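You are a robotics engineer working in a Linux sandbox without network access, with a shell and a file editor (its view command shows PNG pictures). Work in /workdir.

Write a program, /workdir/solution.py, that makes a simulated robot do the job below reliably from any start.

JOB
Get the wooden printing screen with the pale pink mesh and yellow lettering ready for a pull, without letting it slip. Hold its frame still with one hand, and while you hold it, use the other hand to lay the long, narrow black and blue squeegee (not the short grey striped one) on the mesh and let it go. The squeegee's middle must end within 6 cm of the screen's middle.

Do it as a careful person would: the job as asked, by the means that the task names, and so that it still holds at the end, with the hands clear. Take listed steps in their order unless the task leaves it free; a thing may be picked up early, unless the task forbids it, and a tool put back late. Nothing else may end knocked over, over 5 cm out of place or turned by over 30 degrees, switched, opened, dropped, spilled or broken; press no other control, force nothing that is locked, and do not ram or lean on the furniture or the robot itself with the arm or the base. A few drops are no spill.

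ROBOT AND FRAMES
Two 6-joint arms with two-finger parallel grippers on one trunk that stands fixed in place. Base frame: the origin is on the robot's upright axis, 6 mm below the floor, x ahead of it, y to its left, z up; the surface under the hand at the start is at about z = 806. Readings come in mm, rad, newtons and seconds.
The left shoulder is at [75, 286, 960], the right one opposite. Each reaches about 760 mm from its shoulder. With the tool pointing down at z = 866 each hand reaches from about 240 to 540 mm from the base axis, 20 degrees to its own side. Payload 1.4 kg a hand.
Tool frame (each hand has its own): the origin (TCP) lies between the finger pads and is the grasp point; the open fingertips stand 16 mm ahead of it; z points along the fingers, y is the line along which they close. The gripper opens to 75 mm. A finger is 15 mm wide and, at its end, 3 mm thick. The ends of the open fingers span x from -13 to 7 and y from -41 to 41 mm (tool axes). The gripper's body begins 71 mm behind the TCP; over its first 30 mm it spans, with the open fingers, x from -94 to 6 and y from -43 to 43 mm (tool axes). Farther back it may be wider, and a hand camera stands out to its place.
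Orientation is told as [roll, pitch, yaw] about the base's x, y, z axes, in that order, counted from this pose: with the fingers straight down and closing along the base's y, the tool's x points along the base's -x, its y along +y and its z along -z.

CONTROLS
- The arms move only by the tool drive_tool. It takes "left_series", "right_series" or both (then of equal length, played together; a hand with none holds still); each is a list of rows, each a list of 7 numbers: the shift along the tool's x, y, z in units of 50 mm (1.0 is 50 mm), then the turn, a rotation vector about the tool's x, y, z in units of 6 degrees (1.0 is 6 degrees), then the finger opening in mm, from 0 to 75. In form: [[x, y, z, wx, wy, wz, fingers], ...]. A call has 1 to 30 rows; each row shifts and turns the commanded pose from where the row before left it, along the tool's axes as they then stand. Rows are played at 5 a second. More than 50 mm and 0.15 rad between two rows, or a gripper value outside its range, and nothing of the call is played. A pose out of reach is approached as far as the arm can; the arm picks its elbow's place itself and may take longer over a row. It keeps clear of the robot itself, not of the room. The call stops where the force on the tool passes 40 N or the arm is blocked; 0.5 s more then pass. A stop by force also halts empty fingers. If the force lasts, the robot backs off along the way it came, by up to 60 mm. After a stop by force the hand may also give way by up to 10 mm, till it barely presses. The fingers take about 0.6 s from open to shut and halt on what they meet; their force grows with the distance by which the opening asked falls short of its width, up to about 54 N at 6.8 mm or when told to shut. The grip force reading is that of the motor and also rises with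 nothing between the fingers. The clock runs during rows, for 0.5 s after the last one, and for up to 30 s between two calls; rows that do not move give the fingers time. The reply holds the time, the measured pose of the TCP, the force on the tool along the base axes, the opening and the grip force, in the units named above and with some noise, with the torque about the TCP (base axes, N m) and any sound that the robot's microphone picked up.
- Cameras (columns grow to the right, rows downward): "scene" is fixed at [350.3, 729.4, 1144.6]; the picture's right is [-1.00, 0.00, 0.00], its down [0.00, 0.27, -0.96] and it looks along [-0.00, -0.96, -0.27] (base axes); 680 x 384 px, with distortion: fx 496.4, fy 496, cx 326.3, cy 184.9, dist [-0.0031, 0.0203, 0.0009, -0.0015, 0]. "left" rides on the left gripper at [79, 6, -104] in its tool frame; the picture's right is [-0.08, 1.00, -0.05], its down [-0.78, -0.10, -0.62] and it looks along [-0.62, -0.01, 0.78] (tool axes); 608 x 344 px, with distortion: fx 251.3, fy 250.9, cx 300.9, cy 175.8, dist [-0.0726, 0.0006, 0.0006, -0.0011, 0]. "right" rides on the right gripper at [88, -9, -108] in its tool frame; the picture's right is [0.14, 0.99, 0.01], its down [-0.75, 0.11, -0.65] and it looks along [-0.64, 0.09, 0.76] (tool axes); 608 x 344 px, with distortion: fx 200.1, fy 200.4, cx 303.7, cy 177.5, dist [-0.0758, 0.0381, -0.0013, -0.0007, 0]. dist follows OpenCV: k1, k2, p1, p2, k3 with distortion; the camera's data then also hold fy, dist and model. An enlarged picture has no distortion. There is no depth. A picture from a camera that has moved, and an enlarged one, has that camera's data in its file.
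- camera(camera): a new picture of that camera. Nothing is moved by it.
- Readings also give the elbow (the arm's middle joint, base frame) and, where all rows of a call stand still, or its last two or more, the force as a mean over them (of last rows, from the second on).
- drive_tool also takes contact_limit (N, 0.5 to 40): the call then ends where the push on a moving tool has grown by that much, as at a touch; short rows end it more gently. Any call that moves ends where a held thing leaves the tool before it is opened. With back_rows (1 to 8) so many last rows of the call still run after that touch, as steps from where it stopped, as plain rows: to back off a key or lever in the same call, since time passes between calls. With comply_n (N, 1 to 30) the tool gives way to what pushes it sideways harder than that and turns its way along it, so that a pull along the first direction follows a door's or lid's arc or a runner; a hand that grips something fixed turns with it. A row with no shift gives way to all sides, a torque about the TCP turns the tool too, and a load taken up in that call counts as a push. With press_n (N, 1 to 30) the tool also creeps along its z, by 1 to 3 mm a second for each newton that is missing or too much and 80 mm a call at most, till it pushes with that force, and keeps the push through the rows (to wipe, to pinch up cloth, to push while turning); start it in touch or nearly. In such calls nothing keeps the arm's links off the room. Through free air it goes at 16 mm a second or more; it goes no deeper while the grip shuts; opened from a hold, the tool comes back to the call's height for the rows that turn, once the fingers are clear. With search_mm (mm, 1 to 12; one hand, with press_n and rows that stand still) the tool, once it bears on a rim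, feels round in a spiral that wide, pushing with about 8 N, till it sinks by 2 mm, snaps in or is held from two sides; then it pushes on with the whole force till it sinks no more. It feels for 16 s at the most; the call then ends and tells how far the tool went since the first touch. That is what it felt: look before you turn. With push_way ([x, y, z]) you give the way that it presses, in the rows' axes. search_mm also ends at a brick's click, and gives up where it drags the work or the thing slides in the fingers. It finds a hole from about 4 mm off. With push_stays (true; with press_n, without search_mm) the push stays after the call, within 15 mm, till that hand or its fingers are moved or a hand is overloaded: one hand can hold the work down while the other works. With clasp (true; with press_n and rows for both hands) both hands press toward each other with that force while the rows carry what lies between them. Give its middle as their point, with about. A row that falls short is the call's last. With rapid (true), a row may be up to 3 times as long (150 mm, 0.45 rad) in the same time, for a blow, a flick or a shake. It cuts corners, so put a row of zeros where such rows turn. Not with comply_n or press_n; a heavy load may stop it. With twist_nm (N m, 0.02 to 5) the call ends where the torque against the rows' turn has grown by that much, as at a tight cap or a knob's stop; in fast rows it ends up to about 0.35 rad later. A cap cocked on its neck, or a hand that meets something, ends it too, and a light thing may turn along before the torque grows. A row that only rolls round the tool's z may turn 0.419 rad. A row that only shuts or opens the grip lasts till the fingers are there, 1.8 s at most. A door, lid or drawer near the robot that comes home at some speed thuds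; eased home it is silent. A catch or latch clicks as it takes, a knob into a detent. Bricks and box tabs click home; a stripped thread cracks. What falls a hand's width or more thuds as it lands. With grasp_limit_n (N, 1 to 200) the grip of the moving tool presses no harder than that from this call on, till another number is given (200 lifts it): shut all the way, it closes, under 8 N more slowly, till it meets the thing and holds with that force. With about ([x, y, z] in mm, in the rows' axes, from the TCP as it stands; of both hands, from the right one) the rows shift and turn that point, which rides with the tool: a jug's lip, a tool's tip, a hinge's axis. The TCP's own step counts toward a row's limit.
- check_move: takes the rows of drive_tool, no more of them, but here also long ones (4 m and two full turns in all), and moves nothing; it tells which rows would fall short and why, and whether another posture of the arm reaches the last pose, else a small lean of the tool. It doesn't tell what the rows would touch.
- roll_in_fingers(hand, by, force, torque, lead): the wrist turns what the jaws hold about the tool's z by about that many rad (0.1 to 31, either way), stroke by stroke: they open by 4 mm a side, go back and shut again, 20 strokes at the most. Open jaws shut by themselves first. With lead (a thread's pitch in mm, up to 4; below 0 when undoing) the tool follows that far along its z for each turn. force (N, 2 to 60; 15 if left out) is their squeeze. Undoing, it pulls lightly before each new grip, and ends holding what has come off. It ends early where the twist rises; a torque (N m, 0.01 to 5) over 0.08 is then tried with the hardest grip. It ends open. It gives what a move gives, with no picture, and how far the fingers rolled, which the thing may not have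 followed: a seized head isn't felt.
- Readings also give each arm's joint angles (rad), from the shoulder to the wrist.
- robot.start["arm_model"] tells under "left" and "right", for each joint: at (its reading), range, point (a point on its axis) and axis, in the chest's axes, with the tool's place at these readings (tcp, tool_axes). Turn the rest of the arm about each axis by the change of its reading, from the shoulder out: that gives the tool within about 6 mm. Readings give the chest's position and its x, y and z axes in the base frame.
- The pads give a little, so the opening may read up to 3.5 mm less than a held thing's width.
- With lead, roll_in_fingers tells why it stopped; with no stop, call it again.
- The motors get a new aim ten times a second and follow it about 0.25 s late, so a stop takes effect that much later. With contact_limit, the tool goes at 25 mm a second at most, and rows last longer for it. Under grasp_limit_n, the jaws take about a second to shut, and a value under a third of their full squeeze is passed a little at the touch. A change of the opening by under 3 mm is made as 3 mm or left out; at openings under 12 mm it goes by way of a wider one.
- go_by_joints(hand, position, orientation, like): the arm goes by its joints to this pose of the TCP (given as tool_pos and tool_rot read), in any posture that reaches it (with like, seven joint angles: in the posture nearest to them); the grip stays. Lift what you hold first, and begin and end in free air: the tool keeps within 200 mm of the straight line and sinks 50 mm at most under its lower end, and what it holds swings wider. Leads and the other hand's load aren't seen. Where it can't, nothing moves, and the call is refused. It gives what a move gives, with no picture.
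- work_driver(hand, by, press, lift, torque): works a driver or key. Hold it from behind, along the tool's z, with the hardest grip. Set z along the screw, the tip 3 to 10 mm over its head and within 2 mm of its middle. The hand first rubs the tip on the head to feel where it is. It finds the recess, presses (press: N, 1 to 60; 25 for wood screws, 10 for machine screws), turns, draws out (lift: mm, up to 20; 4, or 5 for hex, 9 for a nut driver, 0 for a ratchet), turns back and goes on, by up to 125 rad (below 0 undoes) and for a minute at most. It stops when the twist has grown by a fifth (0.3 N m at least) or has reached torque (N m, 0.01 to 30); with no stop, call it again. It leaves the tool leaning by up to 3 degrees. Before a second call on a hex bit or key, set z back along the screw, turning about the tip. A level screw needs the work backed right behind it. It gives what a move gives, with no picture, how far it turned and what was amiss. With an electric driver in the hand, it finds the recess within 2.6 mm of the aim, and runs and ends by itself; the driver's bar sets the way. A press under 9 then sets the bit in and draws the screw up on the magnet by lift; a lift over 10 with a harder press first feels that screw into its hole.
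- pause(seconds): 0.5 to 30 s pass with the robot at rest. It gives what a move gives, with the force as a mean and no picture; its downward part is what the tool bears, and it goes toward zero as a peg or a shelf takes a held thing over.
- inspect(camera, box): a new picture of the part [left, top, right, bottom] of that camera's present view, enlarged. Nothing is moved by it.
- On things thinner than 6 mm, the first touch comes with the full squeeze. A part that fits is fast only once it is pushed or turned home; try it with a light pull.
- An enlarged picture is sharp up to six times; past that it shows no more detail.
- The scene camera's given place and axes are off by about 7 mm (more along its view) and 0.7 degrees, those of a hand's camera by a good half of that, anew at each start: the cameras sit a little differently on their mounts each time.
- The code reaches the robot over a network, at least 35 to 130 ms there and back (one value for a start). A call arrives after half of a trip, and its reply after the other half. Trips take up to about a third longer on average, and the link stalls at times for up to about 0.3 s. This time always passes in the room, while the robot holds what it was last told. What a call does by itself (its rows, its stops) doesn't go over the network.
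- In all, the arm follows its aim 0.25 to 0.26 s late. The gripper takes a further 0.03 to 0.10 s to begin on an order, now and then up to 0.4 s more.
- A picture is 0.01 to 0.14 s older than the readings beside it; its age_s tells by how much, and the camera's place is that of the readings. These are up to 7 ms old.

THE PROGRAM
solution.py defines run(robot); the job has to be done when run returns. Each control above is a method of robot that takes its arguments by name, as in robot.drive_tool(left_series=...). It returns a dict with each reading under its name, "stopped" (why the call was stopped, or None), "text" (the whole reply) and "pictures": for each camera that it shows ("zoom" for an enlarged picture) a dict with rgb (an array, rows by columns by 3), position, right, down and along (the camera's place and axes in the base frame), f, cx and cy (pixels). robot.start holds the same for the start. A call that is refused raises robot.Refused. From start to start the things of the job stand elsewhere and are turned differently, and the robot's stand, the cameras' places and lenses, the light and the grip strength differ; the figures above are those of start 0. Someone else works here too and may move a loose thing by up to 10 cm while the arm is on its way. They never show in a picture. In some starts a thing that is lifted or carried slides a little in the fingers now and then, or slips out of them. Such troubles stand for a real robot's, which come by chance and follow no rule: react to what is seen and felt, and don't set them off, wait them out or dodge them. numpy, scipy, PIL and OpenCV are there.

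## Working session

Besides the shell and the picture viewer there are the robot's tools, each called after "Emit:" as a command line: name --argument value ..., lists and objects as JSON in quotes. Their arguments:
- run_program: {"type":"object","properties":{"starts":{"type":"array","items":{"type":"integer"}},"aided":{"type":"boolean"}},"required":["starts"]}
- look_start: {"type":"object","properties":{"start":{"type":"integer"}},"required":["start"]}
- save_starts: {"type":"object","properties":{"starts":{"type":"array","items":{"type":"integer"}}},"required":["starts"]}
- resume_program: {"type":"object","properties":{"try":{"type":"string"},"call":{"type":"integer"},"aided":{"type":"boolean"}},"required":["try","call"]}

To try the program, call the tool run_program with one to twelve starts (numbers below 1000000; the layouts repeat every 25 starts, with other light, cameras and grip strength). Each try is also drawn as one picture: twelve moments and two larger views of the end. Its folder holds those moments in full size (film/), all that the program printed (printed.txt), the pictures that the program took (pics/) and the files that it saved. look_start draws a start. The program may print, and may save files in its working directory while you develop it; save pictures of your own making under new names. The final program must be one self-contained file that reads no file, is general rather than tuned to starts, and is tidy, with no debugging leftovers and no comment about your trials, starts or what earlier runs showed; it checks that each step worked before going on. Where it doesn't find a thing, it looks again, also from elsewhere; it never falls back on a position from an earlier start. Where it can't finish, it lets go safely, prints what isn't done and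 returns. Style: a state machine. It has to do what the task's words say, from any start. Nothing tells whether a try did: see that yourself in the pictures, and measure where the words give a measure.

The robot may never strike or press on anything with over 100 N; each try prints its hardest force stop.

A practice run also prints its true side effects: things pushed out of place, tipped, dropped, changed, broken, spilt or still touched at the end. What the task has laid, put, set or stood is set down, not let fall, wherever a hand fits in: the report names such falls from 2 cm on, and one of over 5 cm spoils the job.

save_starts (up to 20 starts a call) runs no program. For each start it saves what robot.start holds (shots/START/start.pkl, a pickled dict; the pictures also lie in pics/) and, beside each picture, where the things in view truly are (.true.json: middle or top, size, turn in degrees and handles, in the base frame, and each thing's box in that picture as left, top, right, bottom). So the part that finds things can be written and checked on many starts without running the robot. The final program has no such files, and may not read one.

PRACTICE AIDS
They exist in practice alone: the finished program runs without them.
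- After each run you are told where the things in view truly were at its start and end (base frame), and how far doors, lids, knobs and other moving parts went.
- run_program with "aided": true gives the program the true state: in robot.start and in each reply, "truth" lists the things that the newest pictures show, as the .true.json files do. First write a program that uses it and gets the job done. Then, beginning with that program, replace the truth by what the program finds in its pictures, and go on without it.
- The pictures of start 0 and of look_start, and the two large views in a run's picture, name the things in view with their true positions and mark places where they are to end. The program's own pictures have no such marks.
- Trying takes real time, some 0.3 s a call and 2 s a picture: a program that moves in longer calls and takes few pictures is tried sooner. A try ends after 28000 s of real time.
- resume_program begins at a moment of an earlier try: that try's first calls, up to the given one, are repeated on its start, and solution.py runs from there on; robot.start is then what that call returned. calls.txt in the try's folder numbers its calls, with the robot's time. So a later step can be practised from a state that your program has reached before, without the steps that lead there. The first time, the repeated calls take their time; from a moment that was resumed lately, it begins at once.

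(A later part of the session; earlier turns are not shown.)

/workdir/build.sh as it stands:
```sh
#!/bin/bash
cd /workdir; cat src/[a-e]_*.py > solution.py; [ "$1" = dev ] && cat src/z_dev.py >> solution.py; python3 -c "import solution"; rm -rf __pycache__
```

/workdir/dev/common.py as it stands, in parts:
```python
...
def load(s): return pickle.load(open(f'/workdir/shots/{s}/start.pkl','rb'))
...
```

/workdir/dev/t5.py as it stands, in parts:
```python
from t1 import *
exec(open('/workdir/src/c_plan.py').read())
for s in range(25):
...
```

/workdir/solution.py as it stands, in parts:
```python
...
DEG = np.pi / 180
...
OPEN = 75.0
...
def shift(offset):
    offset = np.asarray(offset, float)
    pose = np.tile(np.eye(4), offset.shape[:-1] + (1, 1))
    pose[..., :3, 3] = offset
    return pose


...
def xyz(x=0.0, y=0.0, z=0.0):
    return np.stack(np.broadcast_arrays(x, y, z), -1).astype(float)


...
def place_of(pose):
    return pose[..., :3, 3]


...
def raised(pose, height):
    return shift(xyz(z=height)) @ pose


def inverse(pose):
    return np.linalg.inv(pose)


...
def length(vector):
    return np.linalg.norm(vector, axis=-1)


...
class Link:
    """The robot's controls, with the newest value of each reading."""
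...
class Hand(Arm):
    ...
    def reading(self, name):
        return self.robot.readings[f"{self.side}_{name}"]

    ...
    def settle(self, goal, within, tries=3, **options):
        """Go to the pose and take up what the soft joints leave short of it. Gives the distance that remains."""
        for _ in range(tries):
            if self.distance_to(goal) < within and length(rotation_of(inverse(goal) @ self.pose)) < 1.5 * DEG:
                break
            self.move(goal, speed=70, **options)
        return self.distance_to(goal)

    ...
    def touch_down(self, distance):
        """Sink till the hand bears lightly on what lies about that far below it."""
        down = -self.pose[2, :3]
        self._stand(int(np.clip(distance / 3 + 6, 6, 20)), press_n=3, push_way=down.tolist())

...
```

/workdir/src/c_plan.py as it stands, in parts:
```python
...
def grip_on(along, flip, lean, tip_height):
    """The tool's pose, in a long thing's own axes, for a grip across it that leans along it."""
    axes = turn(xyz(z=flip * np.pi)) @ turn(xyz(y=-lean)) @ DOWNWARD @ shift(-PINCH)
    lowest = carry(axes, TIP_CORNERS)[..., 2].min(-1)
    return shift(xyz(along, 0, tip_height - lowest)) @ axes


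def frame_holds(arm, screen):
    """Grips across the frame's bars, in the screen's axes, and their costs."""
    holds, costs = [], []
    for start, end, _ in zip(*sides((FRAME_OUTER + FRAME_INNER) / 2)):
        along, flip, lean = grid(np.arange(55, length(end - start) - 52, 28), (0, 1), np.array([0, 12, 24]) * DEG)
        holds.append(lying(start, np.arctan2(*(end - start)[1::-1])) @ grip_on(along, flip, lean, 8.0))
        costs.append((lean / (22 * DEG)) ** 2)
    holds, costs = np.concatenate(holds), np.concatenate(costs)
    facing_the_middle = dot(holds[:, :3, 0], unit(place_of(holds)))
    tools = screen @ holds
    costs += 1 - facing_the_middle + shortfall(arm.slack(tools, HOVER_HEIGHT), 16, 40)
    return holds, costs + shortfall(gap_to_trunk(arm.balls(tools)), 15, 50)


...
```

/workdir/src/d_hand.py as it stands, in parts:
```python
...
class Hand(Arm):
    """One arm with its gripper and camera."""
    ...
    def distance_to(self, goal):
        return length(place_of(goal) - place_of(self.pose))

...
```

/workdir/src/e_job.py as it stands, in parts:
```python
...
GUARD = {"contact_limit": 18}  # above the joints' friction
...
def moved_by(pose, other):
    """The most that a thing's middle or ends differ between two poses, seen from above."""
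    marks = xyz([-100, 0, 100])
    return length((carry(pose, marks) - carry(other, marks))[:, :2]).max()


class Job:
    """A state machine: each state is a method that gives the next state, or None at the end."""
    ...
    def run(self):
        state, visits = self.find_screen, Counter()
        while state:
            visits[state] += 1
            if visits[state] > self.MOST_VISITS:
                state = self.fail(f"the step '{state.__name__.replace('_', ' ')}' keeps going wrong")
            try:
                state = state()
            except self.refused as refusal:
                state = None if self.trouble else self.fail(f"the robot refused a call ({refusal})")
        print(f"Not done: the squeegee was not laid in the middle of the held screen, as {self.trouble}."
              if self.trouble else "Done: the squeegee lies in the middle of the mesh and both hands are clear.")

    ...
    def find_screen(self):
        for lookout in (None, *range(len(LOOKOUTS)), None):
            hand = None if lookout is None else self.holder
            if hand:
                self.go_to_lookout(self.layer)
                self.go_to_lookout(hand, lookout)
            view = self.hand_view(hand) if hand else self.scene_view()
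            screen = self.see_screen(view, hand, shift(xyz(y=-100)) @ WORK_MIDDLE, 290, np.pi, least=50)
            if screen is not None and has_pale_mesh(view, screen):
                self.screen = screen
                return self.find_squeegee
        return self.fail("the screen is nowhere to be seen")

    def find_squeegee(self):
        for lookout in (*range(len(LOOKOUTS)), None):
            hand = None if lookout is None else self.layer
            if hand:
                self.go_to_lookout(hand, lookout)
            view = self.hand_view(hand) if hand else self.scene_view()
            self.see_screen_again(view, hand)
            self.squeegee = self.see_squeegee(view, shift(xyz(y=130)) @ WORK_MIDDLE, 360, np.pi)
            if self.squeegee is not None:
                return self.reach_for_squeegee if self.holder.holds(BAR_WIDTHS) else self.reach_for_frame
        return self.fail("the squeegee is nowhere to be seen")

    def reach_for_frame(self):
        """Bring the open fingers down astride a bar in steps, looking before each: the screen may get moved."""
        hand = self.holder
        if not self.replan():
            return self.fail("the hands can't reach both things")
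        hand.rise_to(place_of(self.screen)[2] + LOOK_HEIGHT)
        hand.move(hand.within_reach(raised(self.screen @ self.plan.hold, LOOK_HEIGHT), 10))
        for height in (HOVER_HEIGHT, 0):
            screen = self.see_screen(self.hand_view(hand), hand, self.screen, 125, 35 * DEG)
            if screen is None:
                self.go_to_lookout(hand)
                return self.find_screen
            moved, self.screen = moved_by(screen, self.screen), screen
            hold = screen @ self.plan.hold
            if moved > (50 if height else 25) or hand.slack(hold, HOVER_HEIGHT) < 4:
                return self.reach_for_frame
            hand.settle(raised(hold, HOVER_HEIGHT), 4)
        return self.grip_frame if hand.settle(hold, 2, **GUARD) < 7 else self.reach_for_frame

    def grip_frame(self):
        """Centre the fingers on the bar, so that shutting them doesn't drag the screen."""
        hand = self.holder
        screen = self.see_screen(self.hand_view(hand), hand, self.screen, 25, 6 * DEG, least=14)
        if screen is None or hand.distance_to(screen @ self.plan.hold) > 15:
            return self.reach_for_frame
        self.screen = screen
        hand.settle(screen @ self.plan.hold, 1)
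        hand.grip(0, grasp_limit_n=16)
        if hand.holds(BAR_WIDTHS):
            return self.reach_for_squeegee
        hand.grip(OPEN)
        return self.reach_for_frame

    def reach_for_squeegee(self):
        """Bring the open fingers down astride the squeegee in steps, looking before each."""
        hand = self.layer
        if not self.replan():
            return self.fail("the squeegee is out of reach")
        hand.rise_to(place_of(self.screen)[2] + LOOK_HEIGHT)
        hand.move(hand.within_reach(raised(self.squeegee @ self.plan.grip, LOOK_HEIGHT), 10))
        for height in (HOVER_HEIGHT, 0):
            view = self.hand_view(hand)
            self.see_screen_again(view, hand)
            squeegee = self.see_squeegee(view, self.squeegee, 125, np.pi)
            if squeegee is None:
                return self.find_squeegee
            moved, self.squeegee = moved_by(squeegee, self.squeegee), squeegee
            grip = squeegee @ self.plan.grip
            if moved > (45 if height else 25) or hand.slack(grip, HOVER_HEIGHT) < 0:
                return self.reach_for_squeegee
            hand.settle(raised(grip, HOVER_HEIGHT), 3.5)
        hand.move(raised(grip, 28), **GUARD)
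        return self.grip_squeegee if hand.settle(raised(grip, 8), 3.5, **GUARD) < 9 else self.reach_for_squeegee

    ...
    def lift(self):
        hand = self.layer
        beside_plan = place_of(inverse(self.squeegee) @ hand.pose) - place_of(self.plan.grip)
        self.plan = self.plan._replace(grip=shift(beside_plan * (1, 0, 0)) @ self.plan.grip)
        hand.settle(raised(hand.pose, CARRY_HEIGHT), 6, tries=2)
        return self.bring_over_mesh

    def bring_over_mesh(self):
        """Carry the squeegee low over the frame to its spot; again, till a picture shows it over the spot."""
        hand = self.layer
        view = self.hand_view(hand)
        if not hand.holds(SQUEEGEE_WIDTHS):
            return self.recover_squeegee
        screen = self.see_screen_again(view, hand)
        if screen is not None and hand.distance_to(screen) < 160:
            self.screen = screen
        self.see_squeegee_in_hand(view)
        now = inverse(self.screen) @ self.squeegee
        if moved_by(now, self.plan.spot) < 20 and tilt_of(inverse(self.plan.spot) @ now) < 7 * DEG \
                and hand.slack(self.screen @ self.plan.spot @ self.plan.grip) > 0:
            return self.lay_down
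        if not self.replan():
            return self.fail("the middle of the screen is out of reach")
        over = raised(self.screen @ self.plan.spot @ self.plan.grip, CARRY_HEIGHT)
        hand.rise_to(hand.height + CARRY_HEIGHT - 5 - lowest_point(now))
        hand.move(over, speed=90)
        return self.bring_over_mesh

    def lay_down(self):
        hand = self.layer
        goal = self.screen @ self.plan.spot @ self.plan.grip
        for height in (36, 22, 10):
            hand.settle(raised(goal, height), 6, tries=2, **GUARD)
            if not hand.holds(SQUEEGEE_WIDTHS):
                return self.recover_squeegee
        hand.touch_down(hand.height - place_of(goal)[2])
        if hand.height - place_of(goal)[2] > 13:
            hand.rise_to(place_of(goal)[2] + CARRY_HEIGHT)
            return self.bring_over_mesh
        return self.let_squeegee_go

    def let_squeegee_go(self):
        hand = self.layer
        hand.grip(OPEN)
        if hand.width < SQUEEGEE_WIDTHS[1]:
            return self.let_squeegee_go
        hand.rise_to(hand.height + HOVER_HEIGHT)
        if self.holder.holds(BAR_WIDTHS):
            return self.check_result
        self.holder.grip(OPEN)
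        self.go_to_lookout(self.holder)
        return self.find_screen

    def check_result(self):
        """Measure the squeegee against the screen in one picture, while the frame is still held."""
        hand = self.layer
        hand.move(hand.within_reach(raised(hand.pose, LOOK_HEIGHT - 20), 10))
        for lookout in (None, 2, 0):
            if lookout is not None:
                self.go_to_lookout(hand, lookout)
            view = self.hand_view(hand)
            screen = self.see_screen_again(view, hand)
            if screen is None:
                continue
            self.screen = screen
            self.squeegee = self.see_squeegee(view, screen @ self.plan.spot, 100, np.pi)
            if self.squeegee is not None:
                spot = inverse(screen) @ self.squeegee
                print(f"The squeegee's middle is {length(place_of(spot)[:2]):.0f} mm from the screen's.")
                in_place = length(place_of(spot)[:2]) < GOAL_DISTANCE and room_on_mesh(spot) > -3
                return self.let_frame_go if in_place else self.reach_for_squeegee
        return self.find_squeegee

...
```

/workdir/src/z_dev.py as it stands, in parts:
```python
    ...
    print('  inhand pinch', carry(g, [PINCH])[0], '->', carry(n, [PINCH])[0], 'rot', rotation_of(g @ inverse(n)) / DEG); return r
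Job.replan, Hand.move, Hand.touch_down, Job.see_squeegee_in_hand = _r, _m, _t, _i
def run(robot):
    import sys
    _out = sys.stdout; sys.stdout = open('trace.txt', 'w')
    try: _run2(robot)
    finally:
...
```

View /workdir/dev/o.jpg

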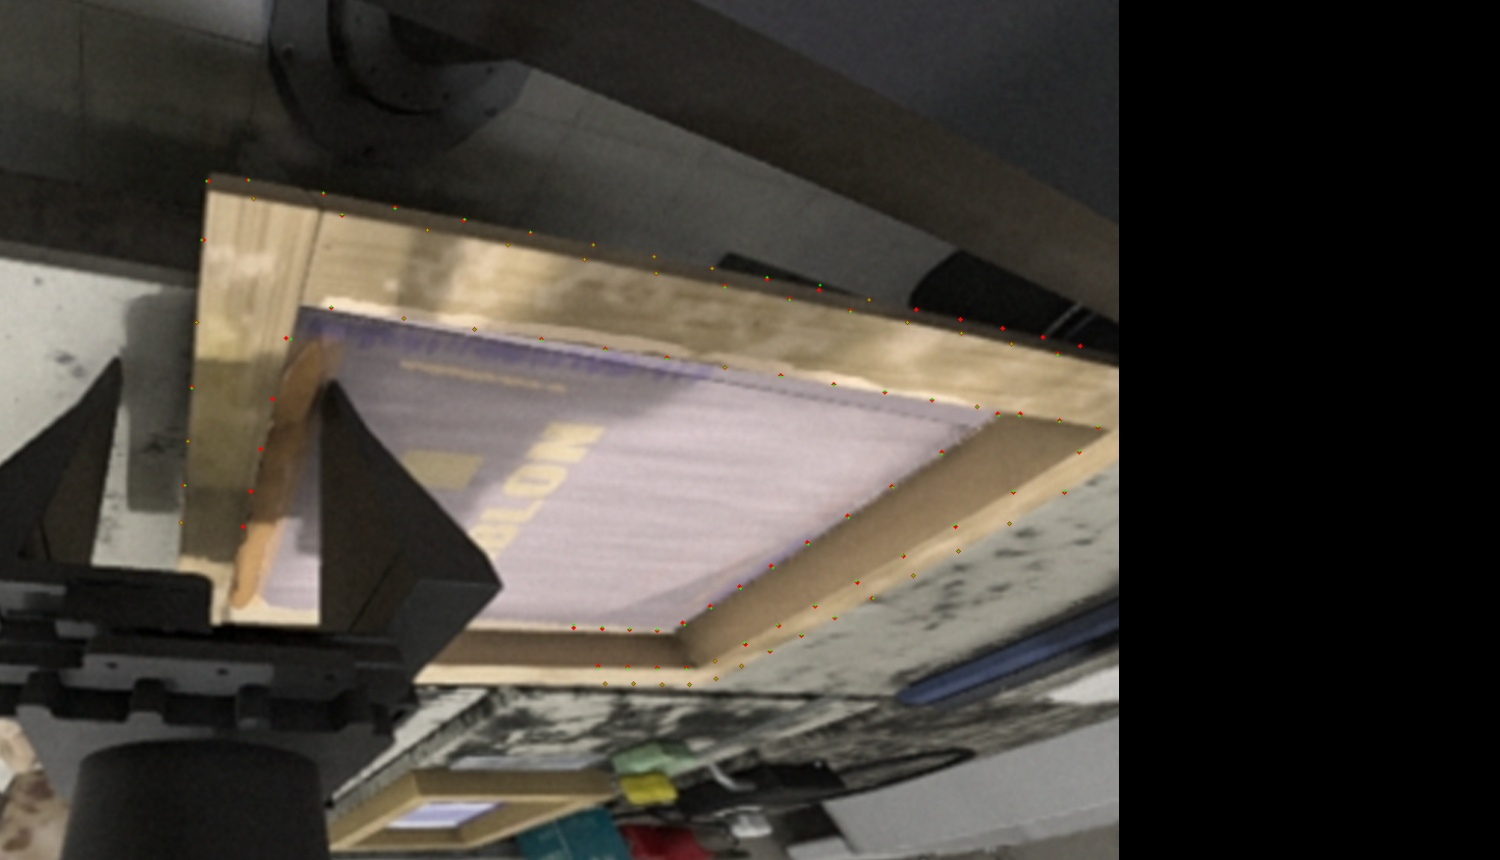

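```bash
cd /workdir && cat src/[a-e]_*.py > solution.py && cat >> solution.py <<'E'

def run(robot):
    import pickle
    np.set_printoptions(precision=1, suppress=True)
    link = Link(robot)
    d = pickle.load(open('/workdir/shots/9/start.pkl','rb')) if False else None
    class H(Hand):
        def __init__(s, link, side):
            s.robot, s.side, s.opening, s.skew = link, side, OPEN, np.array([-3.3,-1.4,0])*DEG
        def _way(s, a, b, speed):
            n = int(length(place_of(b)-place_of(a))/14)+1
            return [shift((place_of(b)-place_of(a))*(i+1)/n) @ a for i in range(n)]
    h = H(link, 'right')
    P = h.pose; print('start', place_of(P))
    for dy in (0, 6, 14, -6, -12):
        g = raised(P @ shift(xyz(y=dy)), 14)
        h.settle(raised(h.pose, place_of(g)[2]-h.height), 3); h.settle(g, 2)
        h.touch_down(25)
        print(dy, place_of(inverse(P) @ h.pose), h.height, h.reading('contact_force'))
E
```

```text
(no output)
```

Emit:
resume_program --try "006_start9" --call 14

```text
start 9: the program ran to its end; ended at 83 s after 25 calls; force stops 0; side effects: peach screen is still touched; picture: runs/007_start9/film.png
truly, at the start (base frame, mm): peach printing screen middle [316.0, -80.0, 812.0], turned -172.0 degrees; long squeegee middle [332.0, 422.0, 811.0], turned -174.0 degrees; sponge middle [638.0, 321.0, 810.0]; sponge middle [658.0, 315.0, 830.0]
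truly, at the end (base frame, mm): peach printing screen middle [316.0, -80.0, 812.0], turned -172.0 degrees; long squeegee middle [332.0, 422.0, 811.0], turned -174.0 degrees; inky rag middle [636.0, -335.0, 806.0], its own corners [[659.0, -311.0, 800.0], [733.0, -366.0, 800.0], [678.0, -376.0, 801.0], [579.0, -258.0, 801.0]], 55% lying open; sponge middle [638.0, 321.0, 810.0]; sponge middle [658.0, 315.0, 830.0]
start [ 270.9 -261.6  816.5]
0 [-6.5 -0.3 -0.6] 817.1 [0.8, 1.0, 4.4]
6 [-1.   7.  -0.4] 817.0 [0.3, -0.9, 4.6]
14 [-1.8 16.2 -0.4] 817.2 [0.7, -1.1, 5.0]
-6 [-0.3 -6.6 -0.7] 817.1 [-0.4, -0.7, 4.6]
-12 [ -1.5 -11.4  -0.6] 816.9 [-0.8, -0.7, 5.0]
```

```bash
cd /workdir && python3 - <<'E'
import re
p='src/c_plan.py'; s=open(p).read()
s=s.replace("grip_on(along, flip, lean, 8.0))","grip_on(along, flip, lean, 12.0))")
open(p,'w').write(s)
p='src/e_job.py'; s=open(p).read()
s=s.replace("return self.grip_frame if hand.settle(hold, 2, **GUARD) < 7 else self.reach_for_frame","return self.grip_frame if hand.settle(hold, 3, tries=2, **GUARD) < 8 else self.reach_for_frame")
s=s.replace("""        if screen is None or hand.distance_to(screen @ self.plan.hold) > 15:
            return self.reach_for_frame
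        self.screen = screen
        hand.settle(screen @ self.plan.hold, 1)
""","""        if screen is None or moved_by(screen, self.screen) > 15:
            return self.reach_for_frame
        self.screen = raised(screen, place_of(self.screen)[2] - place_of(screen)[2])
        beside = place_of(inverse(hand.pose) @ self.screen @ self.plan.hold)[1]
        hand.settle(hand.pose @ shift(xyz(y=beside)), 1.5, tries=2)
""")
open(p,'w').write(s)
p='src/z_dev.py'; s=open(p).read()
s=s.replace("Job.replan, Hand.move, Hand.touch_down, Job.see_squeegee_in_hand = _r, _m, _t, _i","""Job.replan, Hand.move, Hand.touch_down, Job.see_squeegee_in_hand = _r, _m, _t, _i
_grip = Hand.grip
def _g(self, *a, **k):
    t = self.robot.readings['clock']; _grip(self, *a, **k); print('  grip', self.side[0], a, self.width, self.reading('gripper_force'), self.reading('contact_force'), 'z', self.height, f"{self.robot.readings['clock'] - t:.1f}s")
Hand.grip = _g""")
open(p,'w').write(s)
E
./build.sh dev
```

```text
(no output)
```

Emit:
run_program --starts '[100,101,102,104,105,106,107,108,110,111,112,113]' --aided true

```text
start 100: the program ran to its end; ended at 129 s after 62 calls; force stops 0; side effects: none; picture: runs/008_start100/film.png
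truly, at the start (base frame, mm): peach printing screen middle [377.0, -131.0, 818.0], turned -96.0 degrees; long squeegee middle [450.0, 100.0, 817.0], turned 145.0 degrees; inky rag middle [570.0, -422.0, 812.0], its own corners [[597.0, -403.0, 806.0], [660.0, -471.0, 806.0], [604.0, -471.0, 807.0], [529.0, -335.0, 807.0]], 55% lying open
truly, at the end (base frame, mm): peach printing screen middle [377.0, -131.0, 818.0], turned -96.0 degrees; long squeegee middle [378.0, -117.0, 819.0], turned 157.0 degrees; inky rag middle [570.0, -422.0, 812.0], its own corners [[597.0, -403.0, 806.0], [660.0, -471.0, 806.0], [604.0, -471.0, 807.0], [529.0, -335.0, 807.0]], 55% lying open; ink spatula middle [758.0, -428.0, 908.0], turned 12.0 degrees; ink tub middle [780.0, -442.0, 856.0], turned -97.0 degrees; inky plastic bag middle [780.0, -442.0, 839.0]; sponge middle [697.0, 222.0, 816.0]; sponge middle [716.0, 211.0, 836.0]; blank transfer sheet middle [855.0, -272.0, 806.0], its own corners [[723.0, -160.0, 806.0], [700.0, -349.0, 806.0], [988.0, -383.0, 806.0], [1011.0, -194.0, 806.0]], 100% lying open
15 states; The squeegee's middle is 16 mm from the screen's. Done: the squeegee lies in the middle of the mesh and both hands are clear.

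start 101: the program ran to its end; ended at 136 s after 63 calls; force stops 0; side effects: none; picture: runs/008_start101/film.png
truly, at the start (base frame, mm): peach printing screen middle [470.0, -135.0, 818.0], turned 84.0 degrees; long squeegee middle [452.0, 146.0, 817.0], turned 47.0 degrees
truly, at the end (base frame, mm): peach printing screen middle [471.0, -134.0, 818.0], turned 84.0 degrees; long squeegee middle [470.0, -121.0, 819.0], turned -24.0 degrees; inky rag middle [734.0, -352.0, 812.0], its own corners [[758.0, -330.0, 806.0], [830.0, -387.0, 806.0], [775.0, -395.0, 807.0], [680.0, -273.0, 808.0]], 55% lying open
14 states; The squeegee's middle is 47 mm from the screen's. Done: the squeegee lies in the middle of the mesh and both hands are clear.

start 102: the program ran to its end; ended at 111 s after 54 calls; force stops 0; side effects: none; picture: runs/008_start102/film.png
truly, at the start (base frame, mm): peach printing screen middle [384.0, -58.0, 807.0], turned 40.0 degrees; long squeegee middle [334.0, 354.0, 805.0], turned -81.0 degrees; inky rag middle [614.0, -426.0, 801.0], its own corners [[639.0, -404.0, 795.0], [708.0, -465.0, 795.0], [653.0, -471.0, 796.0], [563.0, -345.0, 796.0]], 55% lying open; sponge middle [669.0, 228.0, 804.0]
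truly, at the end (base frame, mm): peach printing screen middle [385.0, -58.0, 807.0], turned 40.0 degrees; long squeegee middle [384.0, -59.0, 808.0], turned -32.0 degrees; inky rag middle [614.0, -426.0, 801.0], its own corners [[639.0, -404.0, 795.0], [708.0, -465.0, 795.0], [653.0, -471.0, 796.0], [563.0, -345.0, 796.0]], 55% lying open; sponge middle [669.0, 228.0, 804.0]; ink spatula middle [801.0, -411.0, 896.0], turned 18.0 degrees; sponge middle [688.0, 220.0, 825.0]; ink tub middle [825.0, -423.0, 845.0], turned -90.0 degrees; inky plastic bag middle [824.0, -423.0, 828.0]
13 states; The squeegee's middle is 0 mm from the screen's. Done: the squeegee lies in the middle of the mesh and both hands are clear.

start 104: the program ran to its end; ended at 151 s after 72 calls; force stops 0; side effects: none; picture: runs/008_start104/film.png
truly, at the start (base frame, mm): peach printing screen middle [397.0, -155.0, 810.0], turned 78.0 degrees; long squeegee middle [438.0, 156.0, 809.0], turned 27.0 degrees; inky rag middle [609.0, -430.0, 805.0], its own corners [[635.0, -411.0, 798.0], [699.0, -478.0, 799.0], [643.0, -479.0, 800.0], [566.0, -345.0, 800.0]], 55% lying open
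truly, at the end (base frame, mm): peach printing screen middle [397.0, -154.0, 810.0], turned 78.0 degrees; long squeegee middle [391.0, -136.0, 811.0], turned -20.0 degrees; inky rag middle [609.0, -430.0, 805.0], its own corners [[635.0, -411.0, 798.0], [699.0, -478.0, 799.0], [643.0, -479.0, 800.0], [566.0, -345.0, 800.0]], 55% lying open; ink spatula middle [796.0, -433.0, 900.0], turned 13.0 degrees; ink tub middle [819.0, -447.0, 848.0], turned -96.0 degrees; inky plastic bag middle [818.0, -447.0, 831.0]; sponge middle [723.0, 216.0, 808.0]; sponge middle [742.0, 205.0, 828.0]
15 states; The squeegee's middle is 14 mm from the screen's. Done: the squeegee lies in the middle of the mesh and both hands are clear.

start 105: the program ran to its end; ended at 127 s after 63 calls; force stops 0; side effects: none; picture: runs/008_start105/film.png
truly, at the start (base frame, mm): peach printing screen middle [379.0, -159.0, 822.0], turned -102.0 degrees; long squeegee middle [384.0, 147.0, 820.0], turned 33.0 degrees; inky rag middle [621.0, -451.0, 816.0], its own corners [[648.0, -432.0, 810.0], [712.0, -497.0, 810.0], [657.0, -499.0, 811.0], [577.0, -366.0, 811.0]], 55% lying open
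truly, at the end (base frame, mm): peach printing screen middle [379.0, -159.0, 822.0], turned -102.0 degrees; long squeegee middle [371.0, -145.0, 823.0], turned -21.0 degrees; inky rag middle [621.0, -451.0, 816.0], its own corners [[648.0, -432.0, 810.0], [712.0, -497.0, 810.0], [657.0, -499.0, 811.0], [577.0, -366.0, 811.0]], 55% lying open; ink spatula middle [809.0, -451.0, 911.0], turned 14.0 degrees; ink tub middle [832.0, -464.0, 860.0], turned -95.0 degrees; inky plastic bag middle [831.0, -464.0, 843.0]; sponge middle [725.0, 197.0, 819.0]; sponge middle [745.0, 187.0, 839.0]
14 states; The squeegee's middle is 11 mm from the screen's. Done: the squeegee lies in the middle of the mesh and both hands are clear.

start 106: the program ran to its end; ended at 131 s after 62 calls; force stops 0; side effects: none; picture: runs/008_start106/film.png
truly, at the start (base frame, mm): peach printing screen middle [436.0, -203.0, 819.0], turned -16.0 degrees; long squeegee middle [488.0, 202.0, 818.0], turned -54.0 degrees
truly, at the end (base frame, mm): peach printing screen middle [436.0, -203.0, 819.0], turned -16.0 degrees; long squeegee middle [438.0, -190.0, 820.0], turned -78.0 degrees; inky rag middle [707.0, -374.0, 814.0], its own corners [[734.0, -355.0, 807.0], [798.0, -422.0, 807.0], [742.0, -422.0, 808.0], [665.0, -288.0, 809.0]], 55% lying open
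15 states; The squeegee's middle is 14 mm from the screen's. Done: the squeegee lies in the middle of the mesh and both hands are clear.

start 107: the program ran to its end; ended at 109 s after 54 calls; force stops 0; side effects: none; picture: runs/008_start107/film.png
truly, at the start (base frame, mm): peach printing screen middle [409.0, -38.0, 806.0], turned 93.0 degrees; long squeegee middle [369.0, 337.0, 805.0], turned -77.0 degrees; inky rag middle [645.0, -334.0, 801.0], its own corners [[669.0, -313.0, 794.0], [739.0, -372.0, 794.0], [684.0, -379.0, 795.0], [594.0, -253.0, 796.0]], 55% lying open; sponge middle [696.0, 320.0, 804.0]; sponge middle [716.0, 312.0, 824.0]
truly, at the end (base frame, mm): peach printing screen middle [409.0, -38.0, 806.0], turned 93.0 degrees; long squeegee middle [421.0, -25.0, 807.0], turned 3.0 degrees; inky rag middle [645.0, -334.0, 801.0], its own corners [[669.0, -313.0, 794.0], [739.0, -372.0, 794.0], [684.0, -379.0, 795.0], [594.0, -253.0, 796.0]], 55% lying open; sponge middle [696.0, 320.0, 804.0]; sponge middle [716.0, 312.0, 824.0]
13 states; The squeegee's middle is 16 mm from the screen's. Done: the squeegee lies in the middle of the mesh and both hands are clear.

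start 108: the program ran to its end; ended at 116 s after 54 calls; force stops 0; side effects: none; picture: runs/008_start108/film.png
truly, at the start (base frame, mm): peach printing screen middle [478.0, -150.0, 805.0], turned 72.0 degrees; long squeegee middle [505.0, 125.0, 804.0], turned -160.0 degrees
truly, at the end (base frame, mm): peach printing screen middle [478.0, -149.0, 805.0], turned 72.0 degrees; long squeegee middle [477.0, -136.0, 806.0], turned 144.0 degrees; inky rag middle [715.0, -425.0, 800.0], its own corners [[742.0, -406.0, 793.0], [806.0, -472.0, 794.0], [750.0, -473.0, 795.0], [672.0, -340.0, 795.0]], 55% lying open
13 states; The squeegee's middle is 10 mm from the screen's. Done: the squeegee lies in the middle of the mesh and both hands are clear.

start 110: the program ran to its end; ended at 129 s after 67 calls; force stops 0; side effects: none; picture: runs/008_start110/film.png
truly, at the start (base frame, mm): peach printing screen middle [441.0, -160.0, 819.0], turned 4.0 degrees; long squeegee middle [471.0, 199.0, 818.0], turned 43.0 degrees
truly, at the end (base frame, mm): peach printing screen middle [441.0, -160.0, 819.0], turned 4.0 degrees; long squeegee middle [431.0, -151.0, 820.0], turned -59.0 degrees; inky rag middle [766.0, -413.0, 813.0], its own corners [[790.0, -389.0, 807.0], [863.0, -444.0, 807.0], [808.0, -454.0, 808.0], [710.0, -335.0, 809.0]], 55% lying open
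15 states; The squeegee's middle is 14 mm from the screen's. Done: the squeegee lies in the middle of the mesh and both hands are clear.

start 111: the program ran to its end; ended at 139 s after 69 calls; force stops 0; side effects: none; picture: runs/008_start111/film.png
truly, at the start (base frame, mm): peach printing screen middle [540.0, -122.0, 804.0], turned -63.0 degrees; long squeegee middle [489.0, 103.0, 802.0], turned -178.0 degrees
truly, at the end (base frame, mm): peach printing screen middle [540.0, -121.0, 804.0], turned -63.0 degrees; long squeegee middle [530.0, -116.0, 804.0], turned 180.0 degrees; inky rag middle [804.0, -378.0, 798.0], its own corners [[827.0, -354.0, 792.0], [902.0, -407.0, 792.0], [847.0, -418.0, 793.0], [746.0, -302.0, 793.0]], 55% lying open
15 states; The squeegee's middle is 4 mm from the screen's. Done: the squeegee lies in the middle of the mesh and both hands are clear.

start 112: the program ran to its end; ended at 136 s after 69 calls; force stops 0; side effects: none; picture: runs/008_start112/film.png
truly, at the start (base frame, mm): peach printing screen middle [408.0, -148.0, 810.0], turned 5.0 degrees; long squeegee middle [481.0, 189.0, 809.0], turned -175.0 degrees; inky rag middle [675.0, -353.0, 804.0], its own corners [[700.0, -333.0, 798.0], [767.0, -397.0, 798.0], [711.0, -400.0, 799.0], [628.0, -270.0, 800.0]], 55% lying open
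truly, at the end (base frame, mm): peach printing screen middle [408.0, -149.0, 810.0], turned 5.0 degrees; long squeegee middle [408.0, -148.0, 811.0], turned 113.0 degrees; inky rag middle [675.0, -353.0, 804.0], its own corners [[700.0, -333.0, 798.0], [767.0, -397.0, 798.0], [711.0, -400.0, 799.0], [628.0, -270.0, 800.0]], 55% lying open; transfer offcut middle [659.0, -607.0, 798.0], its own corners [[575.0, -560.0, 798.0], [563.0, -614.0, 798.0], [744.0, -654.0, 798.0], [756.0, -599.0, 798.0]], 100% lying open
16 states; The squeegee's middle is 0 mm from the screen's. Done: the squeegee lies in the middle of the mesh and both hands are clear.

start 113: the program ran to its end; ended at 131 s after 68 calls; force stops 0; side effects: none; picture: runs/008_start113/film.png
truly, at the start (base frame, mm): peach printing screen middle [386.0, -166.0, 821.0], turned -99.0 degrees; long squeegee middle [375.0, 48.0, 819.0], turned -16.0 degrees; inky rag middle [594.0, -439.0, 815.0], its own corners [[619.0, -418.0, 809.0], [688.0, -479.0, 809.0], [632.0, -484.0, 810.0], [545.0, -357.0, 810.0]], 55% lying open
truly, at the end (base frame, mm): peach printing screen middle [386.0, -167.0, 821.0], turned -99.0 degrees; long squeegee middle [376.0, -148.0, 822.0], turned -26.0 degrees; inky rag middle [594.0, -439.0, 815.0], its own corners [[619.0, -418.0, 809.0], [688.0, -479.0, 809.0], [632.0, -484.0, 810.0], [545.0, -357.0, 810.0]], 55% lying open; ink spatula middle [781.0, -428.0, 910.0], turned 17.0 degrees; ink tub middle [805.0, -440.0, 859.0], turned -91.0 degrees; sponge middle [660.0, 214.0, 818.0]; inky plastic bag middle [804.0, -440.0, 842.0]; sponge middle [680.0, 205.0, 839.0]; blank transfer sheet middle [864.0, -263.0, 809.0], its own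 corners [[721.0, -164.0, 809.0], [716.0, -354.0, 809.0], [1006.0, -362.0, 808.0], [1011.0, -172.0, 809.0]], 100% lying open; transfer offcut middle [587.0, -693.0, 809.0], its own corners [[501.0, -648.0, 808.0], [491.0, -703.0, 808.0], [673.0, -737.0, 809.0], [683.0, -682.0, 809.0]], 100% lying open; steel ruler middle [722.0, 315.0, 809.0], turned -175.0 degrees
16 states; The squeegee's middle is 14 mm from the screen's. Done: the squeegee lies in the middle of the mesh and both hands are clear.
```

```bash
cd /workdir; for r in runs/008_*; do echo "== $r: $(grep -E '^[a-z]' $r/trace.txt | awk '{print $1}' | sed 's/find_screen/fS/;s/find_squeegee/fQ/;s/reach_for_frame/rF/;s/grip_frame/gF/;s/reach_for_squeegee/rQ/;s/grip_squeegee/gQ/;s/bring_over_mesh/B/;s/lay_down/D/;s/let_squeegee_go/O/;s/check_result/C/;s/let_frame_go/E/' | tr '\n' ' ')"; grep -E '^  #' $r/trace.txt | cut -c1-200; done; grep -A12 '^let_squeegee_go' runs/008_start101/trace.txt
```

```text
== runs/008_start100: fS fQ rF gF rQ gQ lift B B B B D O C E 
== runs/008_start101: fS fQ rF gF rQ gQ lift B B B D O C E 
== runs/008_start102: fS fQ rF gF rQ gQ lift B B D O C E 
== runs/008_start104: fS fQ rF gF rF gF rQ gQ lift B B D O C E 
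== runs/008_start105: fS fQ rF gF rQ rQ gQ lift B B D O C E 
== runs/008_start106: fS fQ rF gF rQ rQ gQ lift B B B D O C E 
== runs/008_start107: fS fQ rF gF rQ gQ lift B B D O C E 
== runs/008_start108: fS fQ rF gF rQ gQ lift B B D O C E 
== runs/008_start110: fS fQ rF gF rQ rQ gQ lift B B B D O C E 
== runs/008_start111: fS fQ rF gF rQ rQ gQ lift B B B D O C E 
== runs/008_start112: fS fQ rF gF rQ rQ gQ lift B B D B D O C E 
== runs/008_start113: fS fQ rF gF rQ rQ gQ lift B B B B D O C E 
let_squeegee_go #49 t113 w 51.7 26.4
  TRUE peach [471.0, -134.0, 818.0] 84.0 0 [806.0, 831.0]
  TRUE long  [470.0, -121.0, 819.0] -24.0 0 [808.0, 830.0]
  grip l (75.0,) 74.8 0.1 [0.1, 1.3, 1.8] z 844.8 1.6s
    mv l [ 0.  0. 42.] err [ -0.9   1.3 -21. ] [ 1.1  1.  -0.1] F [-2.3, 1.2, -2.4]
    mv l [ 0.9 -1.3 21. ] err [ 1.3 -0.2  3.2] [-0.3 -0.3 -0.1] F [-0.1, -0.1, -2.2]
check_result #52 t117 w 74.8 26.4
    mv l [-1.4  1.5 90. ] err [ 0.8  0.1 17. ] [-1.4 -1.2  0. ] F [-7.8, 9.4, -5.3]
  L17 left S sup 0.93 n 33 err [-2.4 -7.1 11.9] -0.3 truetilt 0 tilt [-0.2 -0.1] t1.2
  L18 left Q sup 0.65 n 30 err [120.9 -55.1  19.6] 109.9 truetilt 0 tilt [-1.5  1.8] t1.0
  L19 left Q sup 0.45 n 30 err [173.5 -44.2  -5.5] 148.7 truetilt 0 tilt [-14.8 -21.2] t0.5
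    mv l [-40.3 276.8 -17. ] err [-1.5 -0.2 -5.4] [1.1 0.7 0.2] F [-2.0, 0.9, -1.7]
  L20 left S sup 0.93 n 53 err [ -3.3   0.6 -11.5] -0.2 truetilt 0 tilt [-2.2  0.8] t1.1
```

Emit:
run_program --starts '[114,115,116,117,118,119,120,121,123,124]' --aided true

```text
start 114: the program ran to its end; ended at 98 s after 62 calls; force stops 0; side effects: none; picture: runs/009_start114/film.png
truly, at the start (base frame, mm): peach printing screen middle [407.0, -129.0, 806.0], turned -101.0 degrees; long squeegee middle [365.0, 122.0, 804.0], turned 177.0 degrees; inky rag middle [686.0, -359.0, 800.0], its own corners [[708.0, -335.0, 794.0], [783.0, -389.0, 794.0], [728.0, -400.0, 795.0], [628.0, -283.0, 795.0]], 55% lying open
truly, at the end (base frame, mm): peach printing screen middle [407.0, -130.0, 806.0], turned -101.0 degrees; long squeegee middle [402.0, -117.0, 807.0], turned 160.0 degrees; inky rag middle [686.0, -359.0, 800.0], its own corners [[708.0, -335.0, 794.0], [783.0, -389.0, 794.0], [728.0, -400.0, 795.0], [628.0, -283.0, 795.0]], 55% lying open; sponge middle [678.0, 297.0, 803.0]; sponge middle [698.0, 291.0, 823.0]; ink spatula middle [871.0, -327.0, 895.0], turned 24.0 degrees
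14 states; The squeegee's middle is 10 mm from the screen's. Done: the squeegee lies in the middle of the mesh and both hands are clear.

start 115: the program ran to its end; ended at 96 s after 63 calls; force stops 0; side effects: none; picture: runs/009_start115/film.png
truly, at the start (base frame, mm): peach printing screen middle [431.0, -271.0, 816.0], turned -173.0 degrees; long squeegee middle [486.0, 194.0, 815.0], turned 64.0 degrees
truly, at the end (base frame, mm): peach printing screen middle [431.0, -271.0, 816.0], turned -173.0 degrees; long squeegee middle [391.0, -256.0, 817.0], turned -74.0 degrees; inky rag middle [740.0, -443.0, 811.0], its own corners [[764.0, -421.0, 804.0], [836.0, -478.0, 805.0], [781.0, -486.0, 806.0], [687.0, -363.0, 806.0]], 55% lying open
13 states; The squeegee's middle is 40 mm from the screen's. Done: the squeegee lies in the middle of the mesh and both hands are clear.

start 116: the program ran to its end; ended at 92 s after 56 calls; force stops 0; side effects: none; picture: runs/009_start116/film.png
truly, at the start (base frame, mm): peach printing screen middle [530.0, -191.0, 811.0], turned -118.0 degrees; long squeegee middle [528.0, 223.0, 810.0], turned -108.0 degrees
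truly, at the end (base frame, mm): peach printing screen middle [530.0, -192.0, 811.0], turned -118.0 degrees; long squeegee middle [549.0, -157.0, 812.0], turned 153.0 degrees; inky rag middle [771.0, -450.0, 805.0], its own corners [[797.0, -429.0, 799.0], [864.0, -492.0, 799.0], [809.0, -496.0, 800.0], [723.0, -367.0, 801.0]], 55% lying open
13 states; The squeegee's middle is 37 mm from the screen's. Done: the squeegee lies in the middle of the mesh and both hands are clear.

start 117: the program ran to its end; ended at 92 s after 57 calls; force stops 0; side effects: none; picture: runs/009_start117/film.png
truly, at the start (base frame, mm): peach printing screen middle [500.0, -224.0, 816.0], turned -172.0 degrees; long squeegee middle [477.0, 239.0, 814.0], turned -2.0 degrees
truly, at the end (base frame, mm): peach printing screen middle [498.0, -225.0, 816.0], turned -172.0 degrees; long squeegee middle [478.0, -205.0, 816.0], turned -65.0 degrees; inky rag middle [776.0, -448.0, 810.0], its own corners [[801.0, -426.0, 804.0], [871.0, -485.0, 804.0], [815.0, -492.0, 805.0], [725.0, -367.0, 805.0]], 55% lying open
14 states; The squeegee's middle is 31 mm from the screen's. Done: the squeegee lies in the middle of the mesh and both hands are clear.

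start 118: the program ran to its end; ended at 105 s after 69 calls; force stops 0; side effects: none; picture: runs/009_start118/film.png
truly, at the start (base frame, mm): peach printing screen middle [467.0, -146.0, 815.0], turned 86.0 degrees; long squeegee middle [410.0, 140.0, 813.0], turned 26.0 degrees
truly, at the end (base frame, mm): peach printing screen middle [468.0, -145.0, 815.0], turned 86.0 degrees; long squeegee middle [468.0, -134.0, 816.0], turned -22.0 degrees; inky rag middle [740.0, -459.0, 809.0], its own corners [[763.0, -435.0, 803.0], [838.0, -488.0, 803.0], [783.0, -499.0, 804.0], [681.0, -383.0, 804.0]], 55% lying open; cotton test cloth middle [398.0, 602.0, 803.0], its own corners [[252.0, 706.0, 803.0], [271.0, 487.0, 803.0], [530.0, 507.0, 805.0], [511.0, 726.0, 807.0]], 100% lying open; sponge middle [728.0, 197.0, 812.0]; ink spatula middle [925.0, -425.0, 904.0], turned 24.0 degrees
16 states; The squeegee's middle is 8 mm from the screen's. Done: the squeegee lies in the middle of the mesh and both hands are clear.

start 119: the program ran to its end; ended at 101 s after 60 calls; force stops 0; side effects: none; picture: runs/009_start119/film.png
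truly, at the start (base frame, mm): peach printing screen middle [556.0, -143.0, 813.0], turned 92.0 degrees; long squeegee middle [416.0, 120.0, 811.0], turned -83.0 degrees
truly, at the end (base frame, mm): peach printing screen middle [555.0, -143.0, 813.0], turned 92.0 degrees; long squeegee middle [544.0, -146.0, 814.0], turned -25.0 degrees; inky rag middle [789.0, -502.0, 807.0], its own corners [[813.0, -480.0, 801.0], [886.0, -536.0, 801.0], [830.0, -545.0, 802.0], [735.0, -424.0, 802.0]], 55% lying open; cotton test cloth middle [501.0, 575.0, 801.0], its own corners [[360.0, 686.0, 801.0], [368.0, 466.0, 801.0], [628.0, 473.0, 803.0], [619.0, 693.0, 805.0]], 100% lying open
14 states; The squeegee's middle is 12 mm from the screen's. Done: the squeegee lies in the middle of the mesh and both hands are clear.

start 120: the program ran to its end; ended at 86 s after 53 calls; force stops 0; side effects: none; picture: runs/009_start120/film.png
truly, at the start (base frame, mm): peach printing screen middle [493.0, -165.0, 814.0], turned -75.0 degrees; long squeegee middle [497.0, 180.0, 812.0], turned 147.0 degrees
truly, at the end (base frame, mm): peach printing screen middle [493.0, -166.0, 814.0], turned -75.0 degrees; long squeegee middle [483.0, -156.0, 814.0], turned 167.0 degrees; inky rag middle [762.0, -349.0, 808.0], its own corners [[785.0, -326.0, 802.0], [858.0, -382.0, 802.0], [803.0, -391.0, 803.0], [706.0, -271.0, 803.0]], 55% lying open; ink spatula middle [947.0, -322.0, 903.0], turned 22.0 degrees; transfer offcut middle [776.0, -603.0, 802.0], its own corners [[687.0, -566.0, 801.0], [681.0, -621.0, 801.0], [865.0, -640.0, 801.0], [871.0, -584.0, 802.0]], 100% lying open
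13 states; The squeegee's middle is 10 mm from the screen's. Done: the squeegee lies in the middle of the mesh and both hands are clear.

start 121: the program ran to its end; ended at 95 s after 61 calls; force stops 0; side effects: none; picture: runs/009_start121/film.png
truly, at the start (base frame, mm): peach printing screen middle [534.0, -143.0, 820.0], turned -155.0 degrees; long squeegee middle [444.0, 190.0, 818.0], turned 26.0 degrees
truly, at the end (base frame, mm): peach printing screen middle [534.0, -144.0, 820.0], turned -155.0 degrees; long squeegee middle [532.0, -153.0, 821.0], turned -47.0 degrees; inky rag middle [648.0, -471.0, 814.0], its own corners [[674.0, -452.0, 808.0], [738.0, -517.0, 808.0], [682.0, -519.0, 809.0], [604.0, -386.0, 809.0]], 55% lying open; ink spatula middle [835.0, -472.0, 909.0], turned 14.0 degrees; ink tub middle [858.0, -485.0, 858.0], turned -95.0 degrees; inky plastic bag middle [857.0, -485.0, 841.0]; blank transfer sheet middle [928.0, -313.0, 808.0], its own corners [[792.0, -205.0, 808.0], [775.0, -394.0, 808.0], [1064.0, -420.0, 808.0], [1081.0, -231.0, 808.0]], 100% lying open; transfer offcut middle [624.0, -724.0, 808.0], its own corners [[541.0, -674.0, 808.0], [528.0, -728.0, 808.0], [707.0, -774.0, 808.0], [721.0, -719.0, 808.0]], 100% lying open; wrapper scrap middle [821.0, -621.0, 809.0], its own corners [[799.0, -602.0, 810.0], [798.0, -638.0, 809.0], [844.0, -639.0, 808.0], [845.0, -603.0, 808.0]], 100% lying open
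14 states; The squeegee's middle is 9 mm from the screen's. Done: the squeegee lies in the middle of the mesh and both hands are clear.

start 123: the program ran to its end; ended at 91 s after 55 calls; force stops 0; side effects: none; picture: runs/009_start123/film.png
truly, at the start (base frame, mm): peach printing screen middle [459.0, -183.0, 812.0], turned -172.0 degrees; long squeegee middle [434.0, 196.0, 810.0], turned 95.0 degrees
truly, at the end (base frame, mm): peach printing screen middle [459.0, -183.0, 812.0], turned -172.0 degrees; long squeegee middle [450.0, -172.0, 813.0], turned 116.0 degrees; inky rag middle [777.0, -436.0, 806.0], its own corners [[800.0, -413.0, 800.0], [875.0, -467.0, 800.0], [820.0, -477.0, 801.0], [720.0, -360.0, 801.0]], 55% lying open
14 states; The squeegee's middle is 8 mm from the screen's. Done: the squeegee lies in the middle of the mesh and both hands are clear.

start 124: the program ran to its end; ended at 104 s after 63 calls; force stops 0; side effects: none; picture: runs/009_start124/film.png
truly, at the start (base frame, mm): peach printing screen middle [392.0, -136.0, 803.0], turned 95.0 degrees; long squeegee middle [477.0, 161.0, 802.0], turned 84.0 degrees; inky rag middle [649.0, -378.0, 797.0], its own corners [[672.0, -355.0, 791.0], [745.0, -411.0, 791.0], [690.0, -420.0, 792.0], [593.0, -300.0, 792.0]], 55% lying open; sponge middle [662.0, 278.0, 801.0]; sponge middle [683.0, 271.0, 821.0]
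truly, at the end (base frame, mm): peach printing screen middle [392.0, -137.0, 803.0], turned 95.0 degrees; long squeegee middle [393.0, -126.0, 804.0], turned 167.0 degrees; inky rag middle [649.0, -378.0, 797.0], its own corners [[672.0, -355.0, 791.0], [745.0, -411.0, 791.0], [690.0, -420.0, 792.0], [593.0, -300.0, 792.0]], 55% lying open; sponge middle [662.0, 278.0, 801.0]; ink spatula middle [835.0, -352.0, 893.0], turned 22.0 degrees; sponge middle [683.0, 271.0, 821.0]; ink tub middle [859.0, -362.0, 841.0], turned -87.0 degrees; inky plastic bag middle [859.0, -362.0, 824.0]
14 states; The squeegee's middle is 11 mm from the screen's. Done: the squeegee lies in the middle of the mesh and both hands are clear.
```

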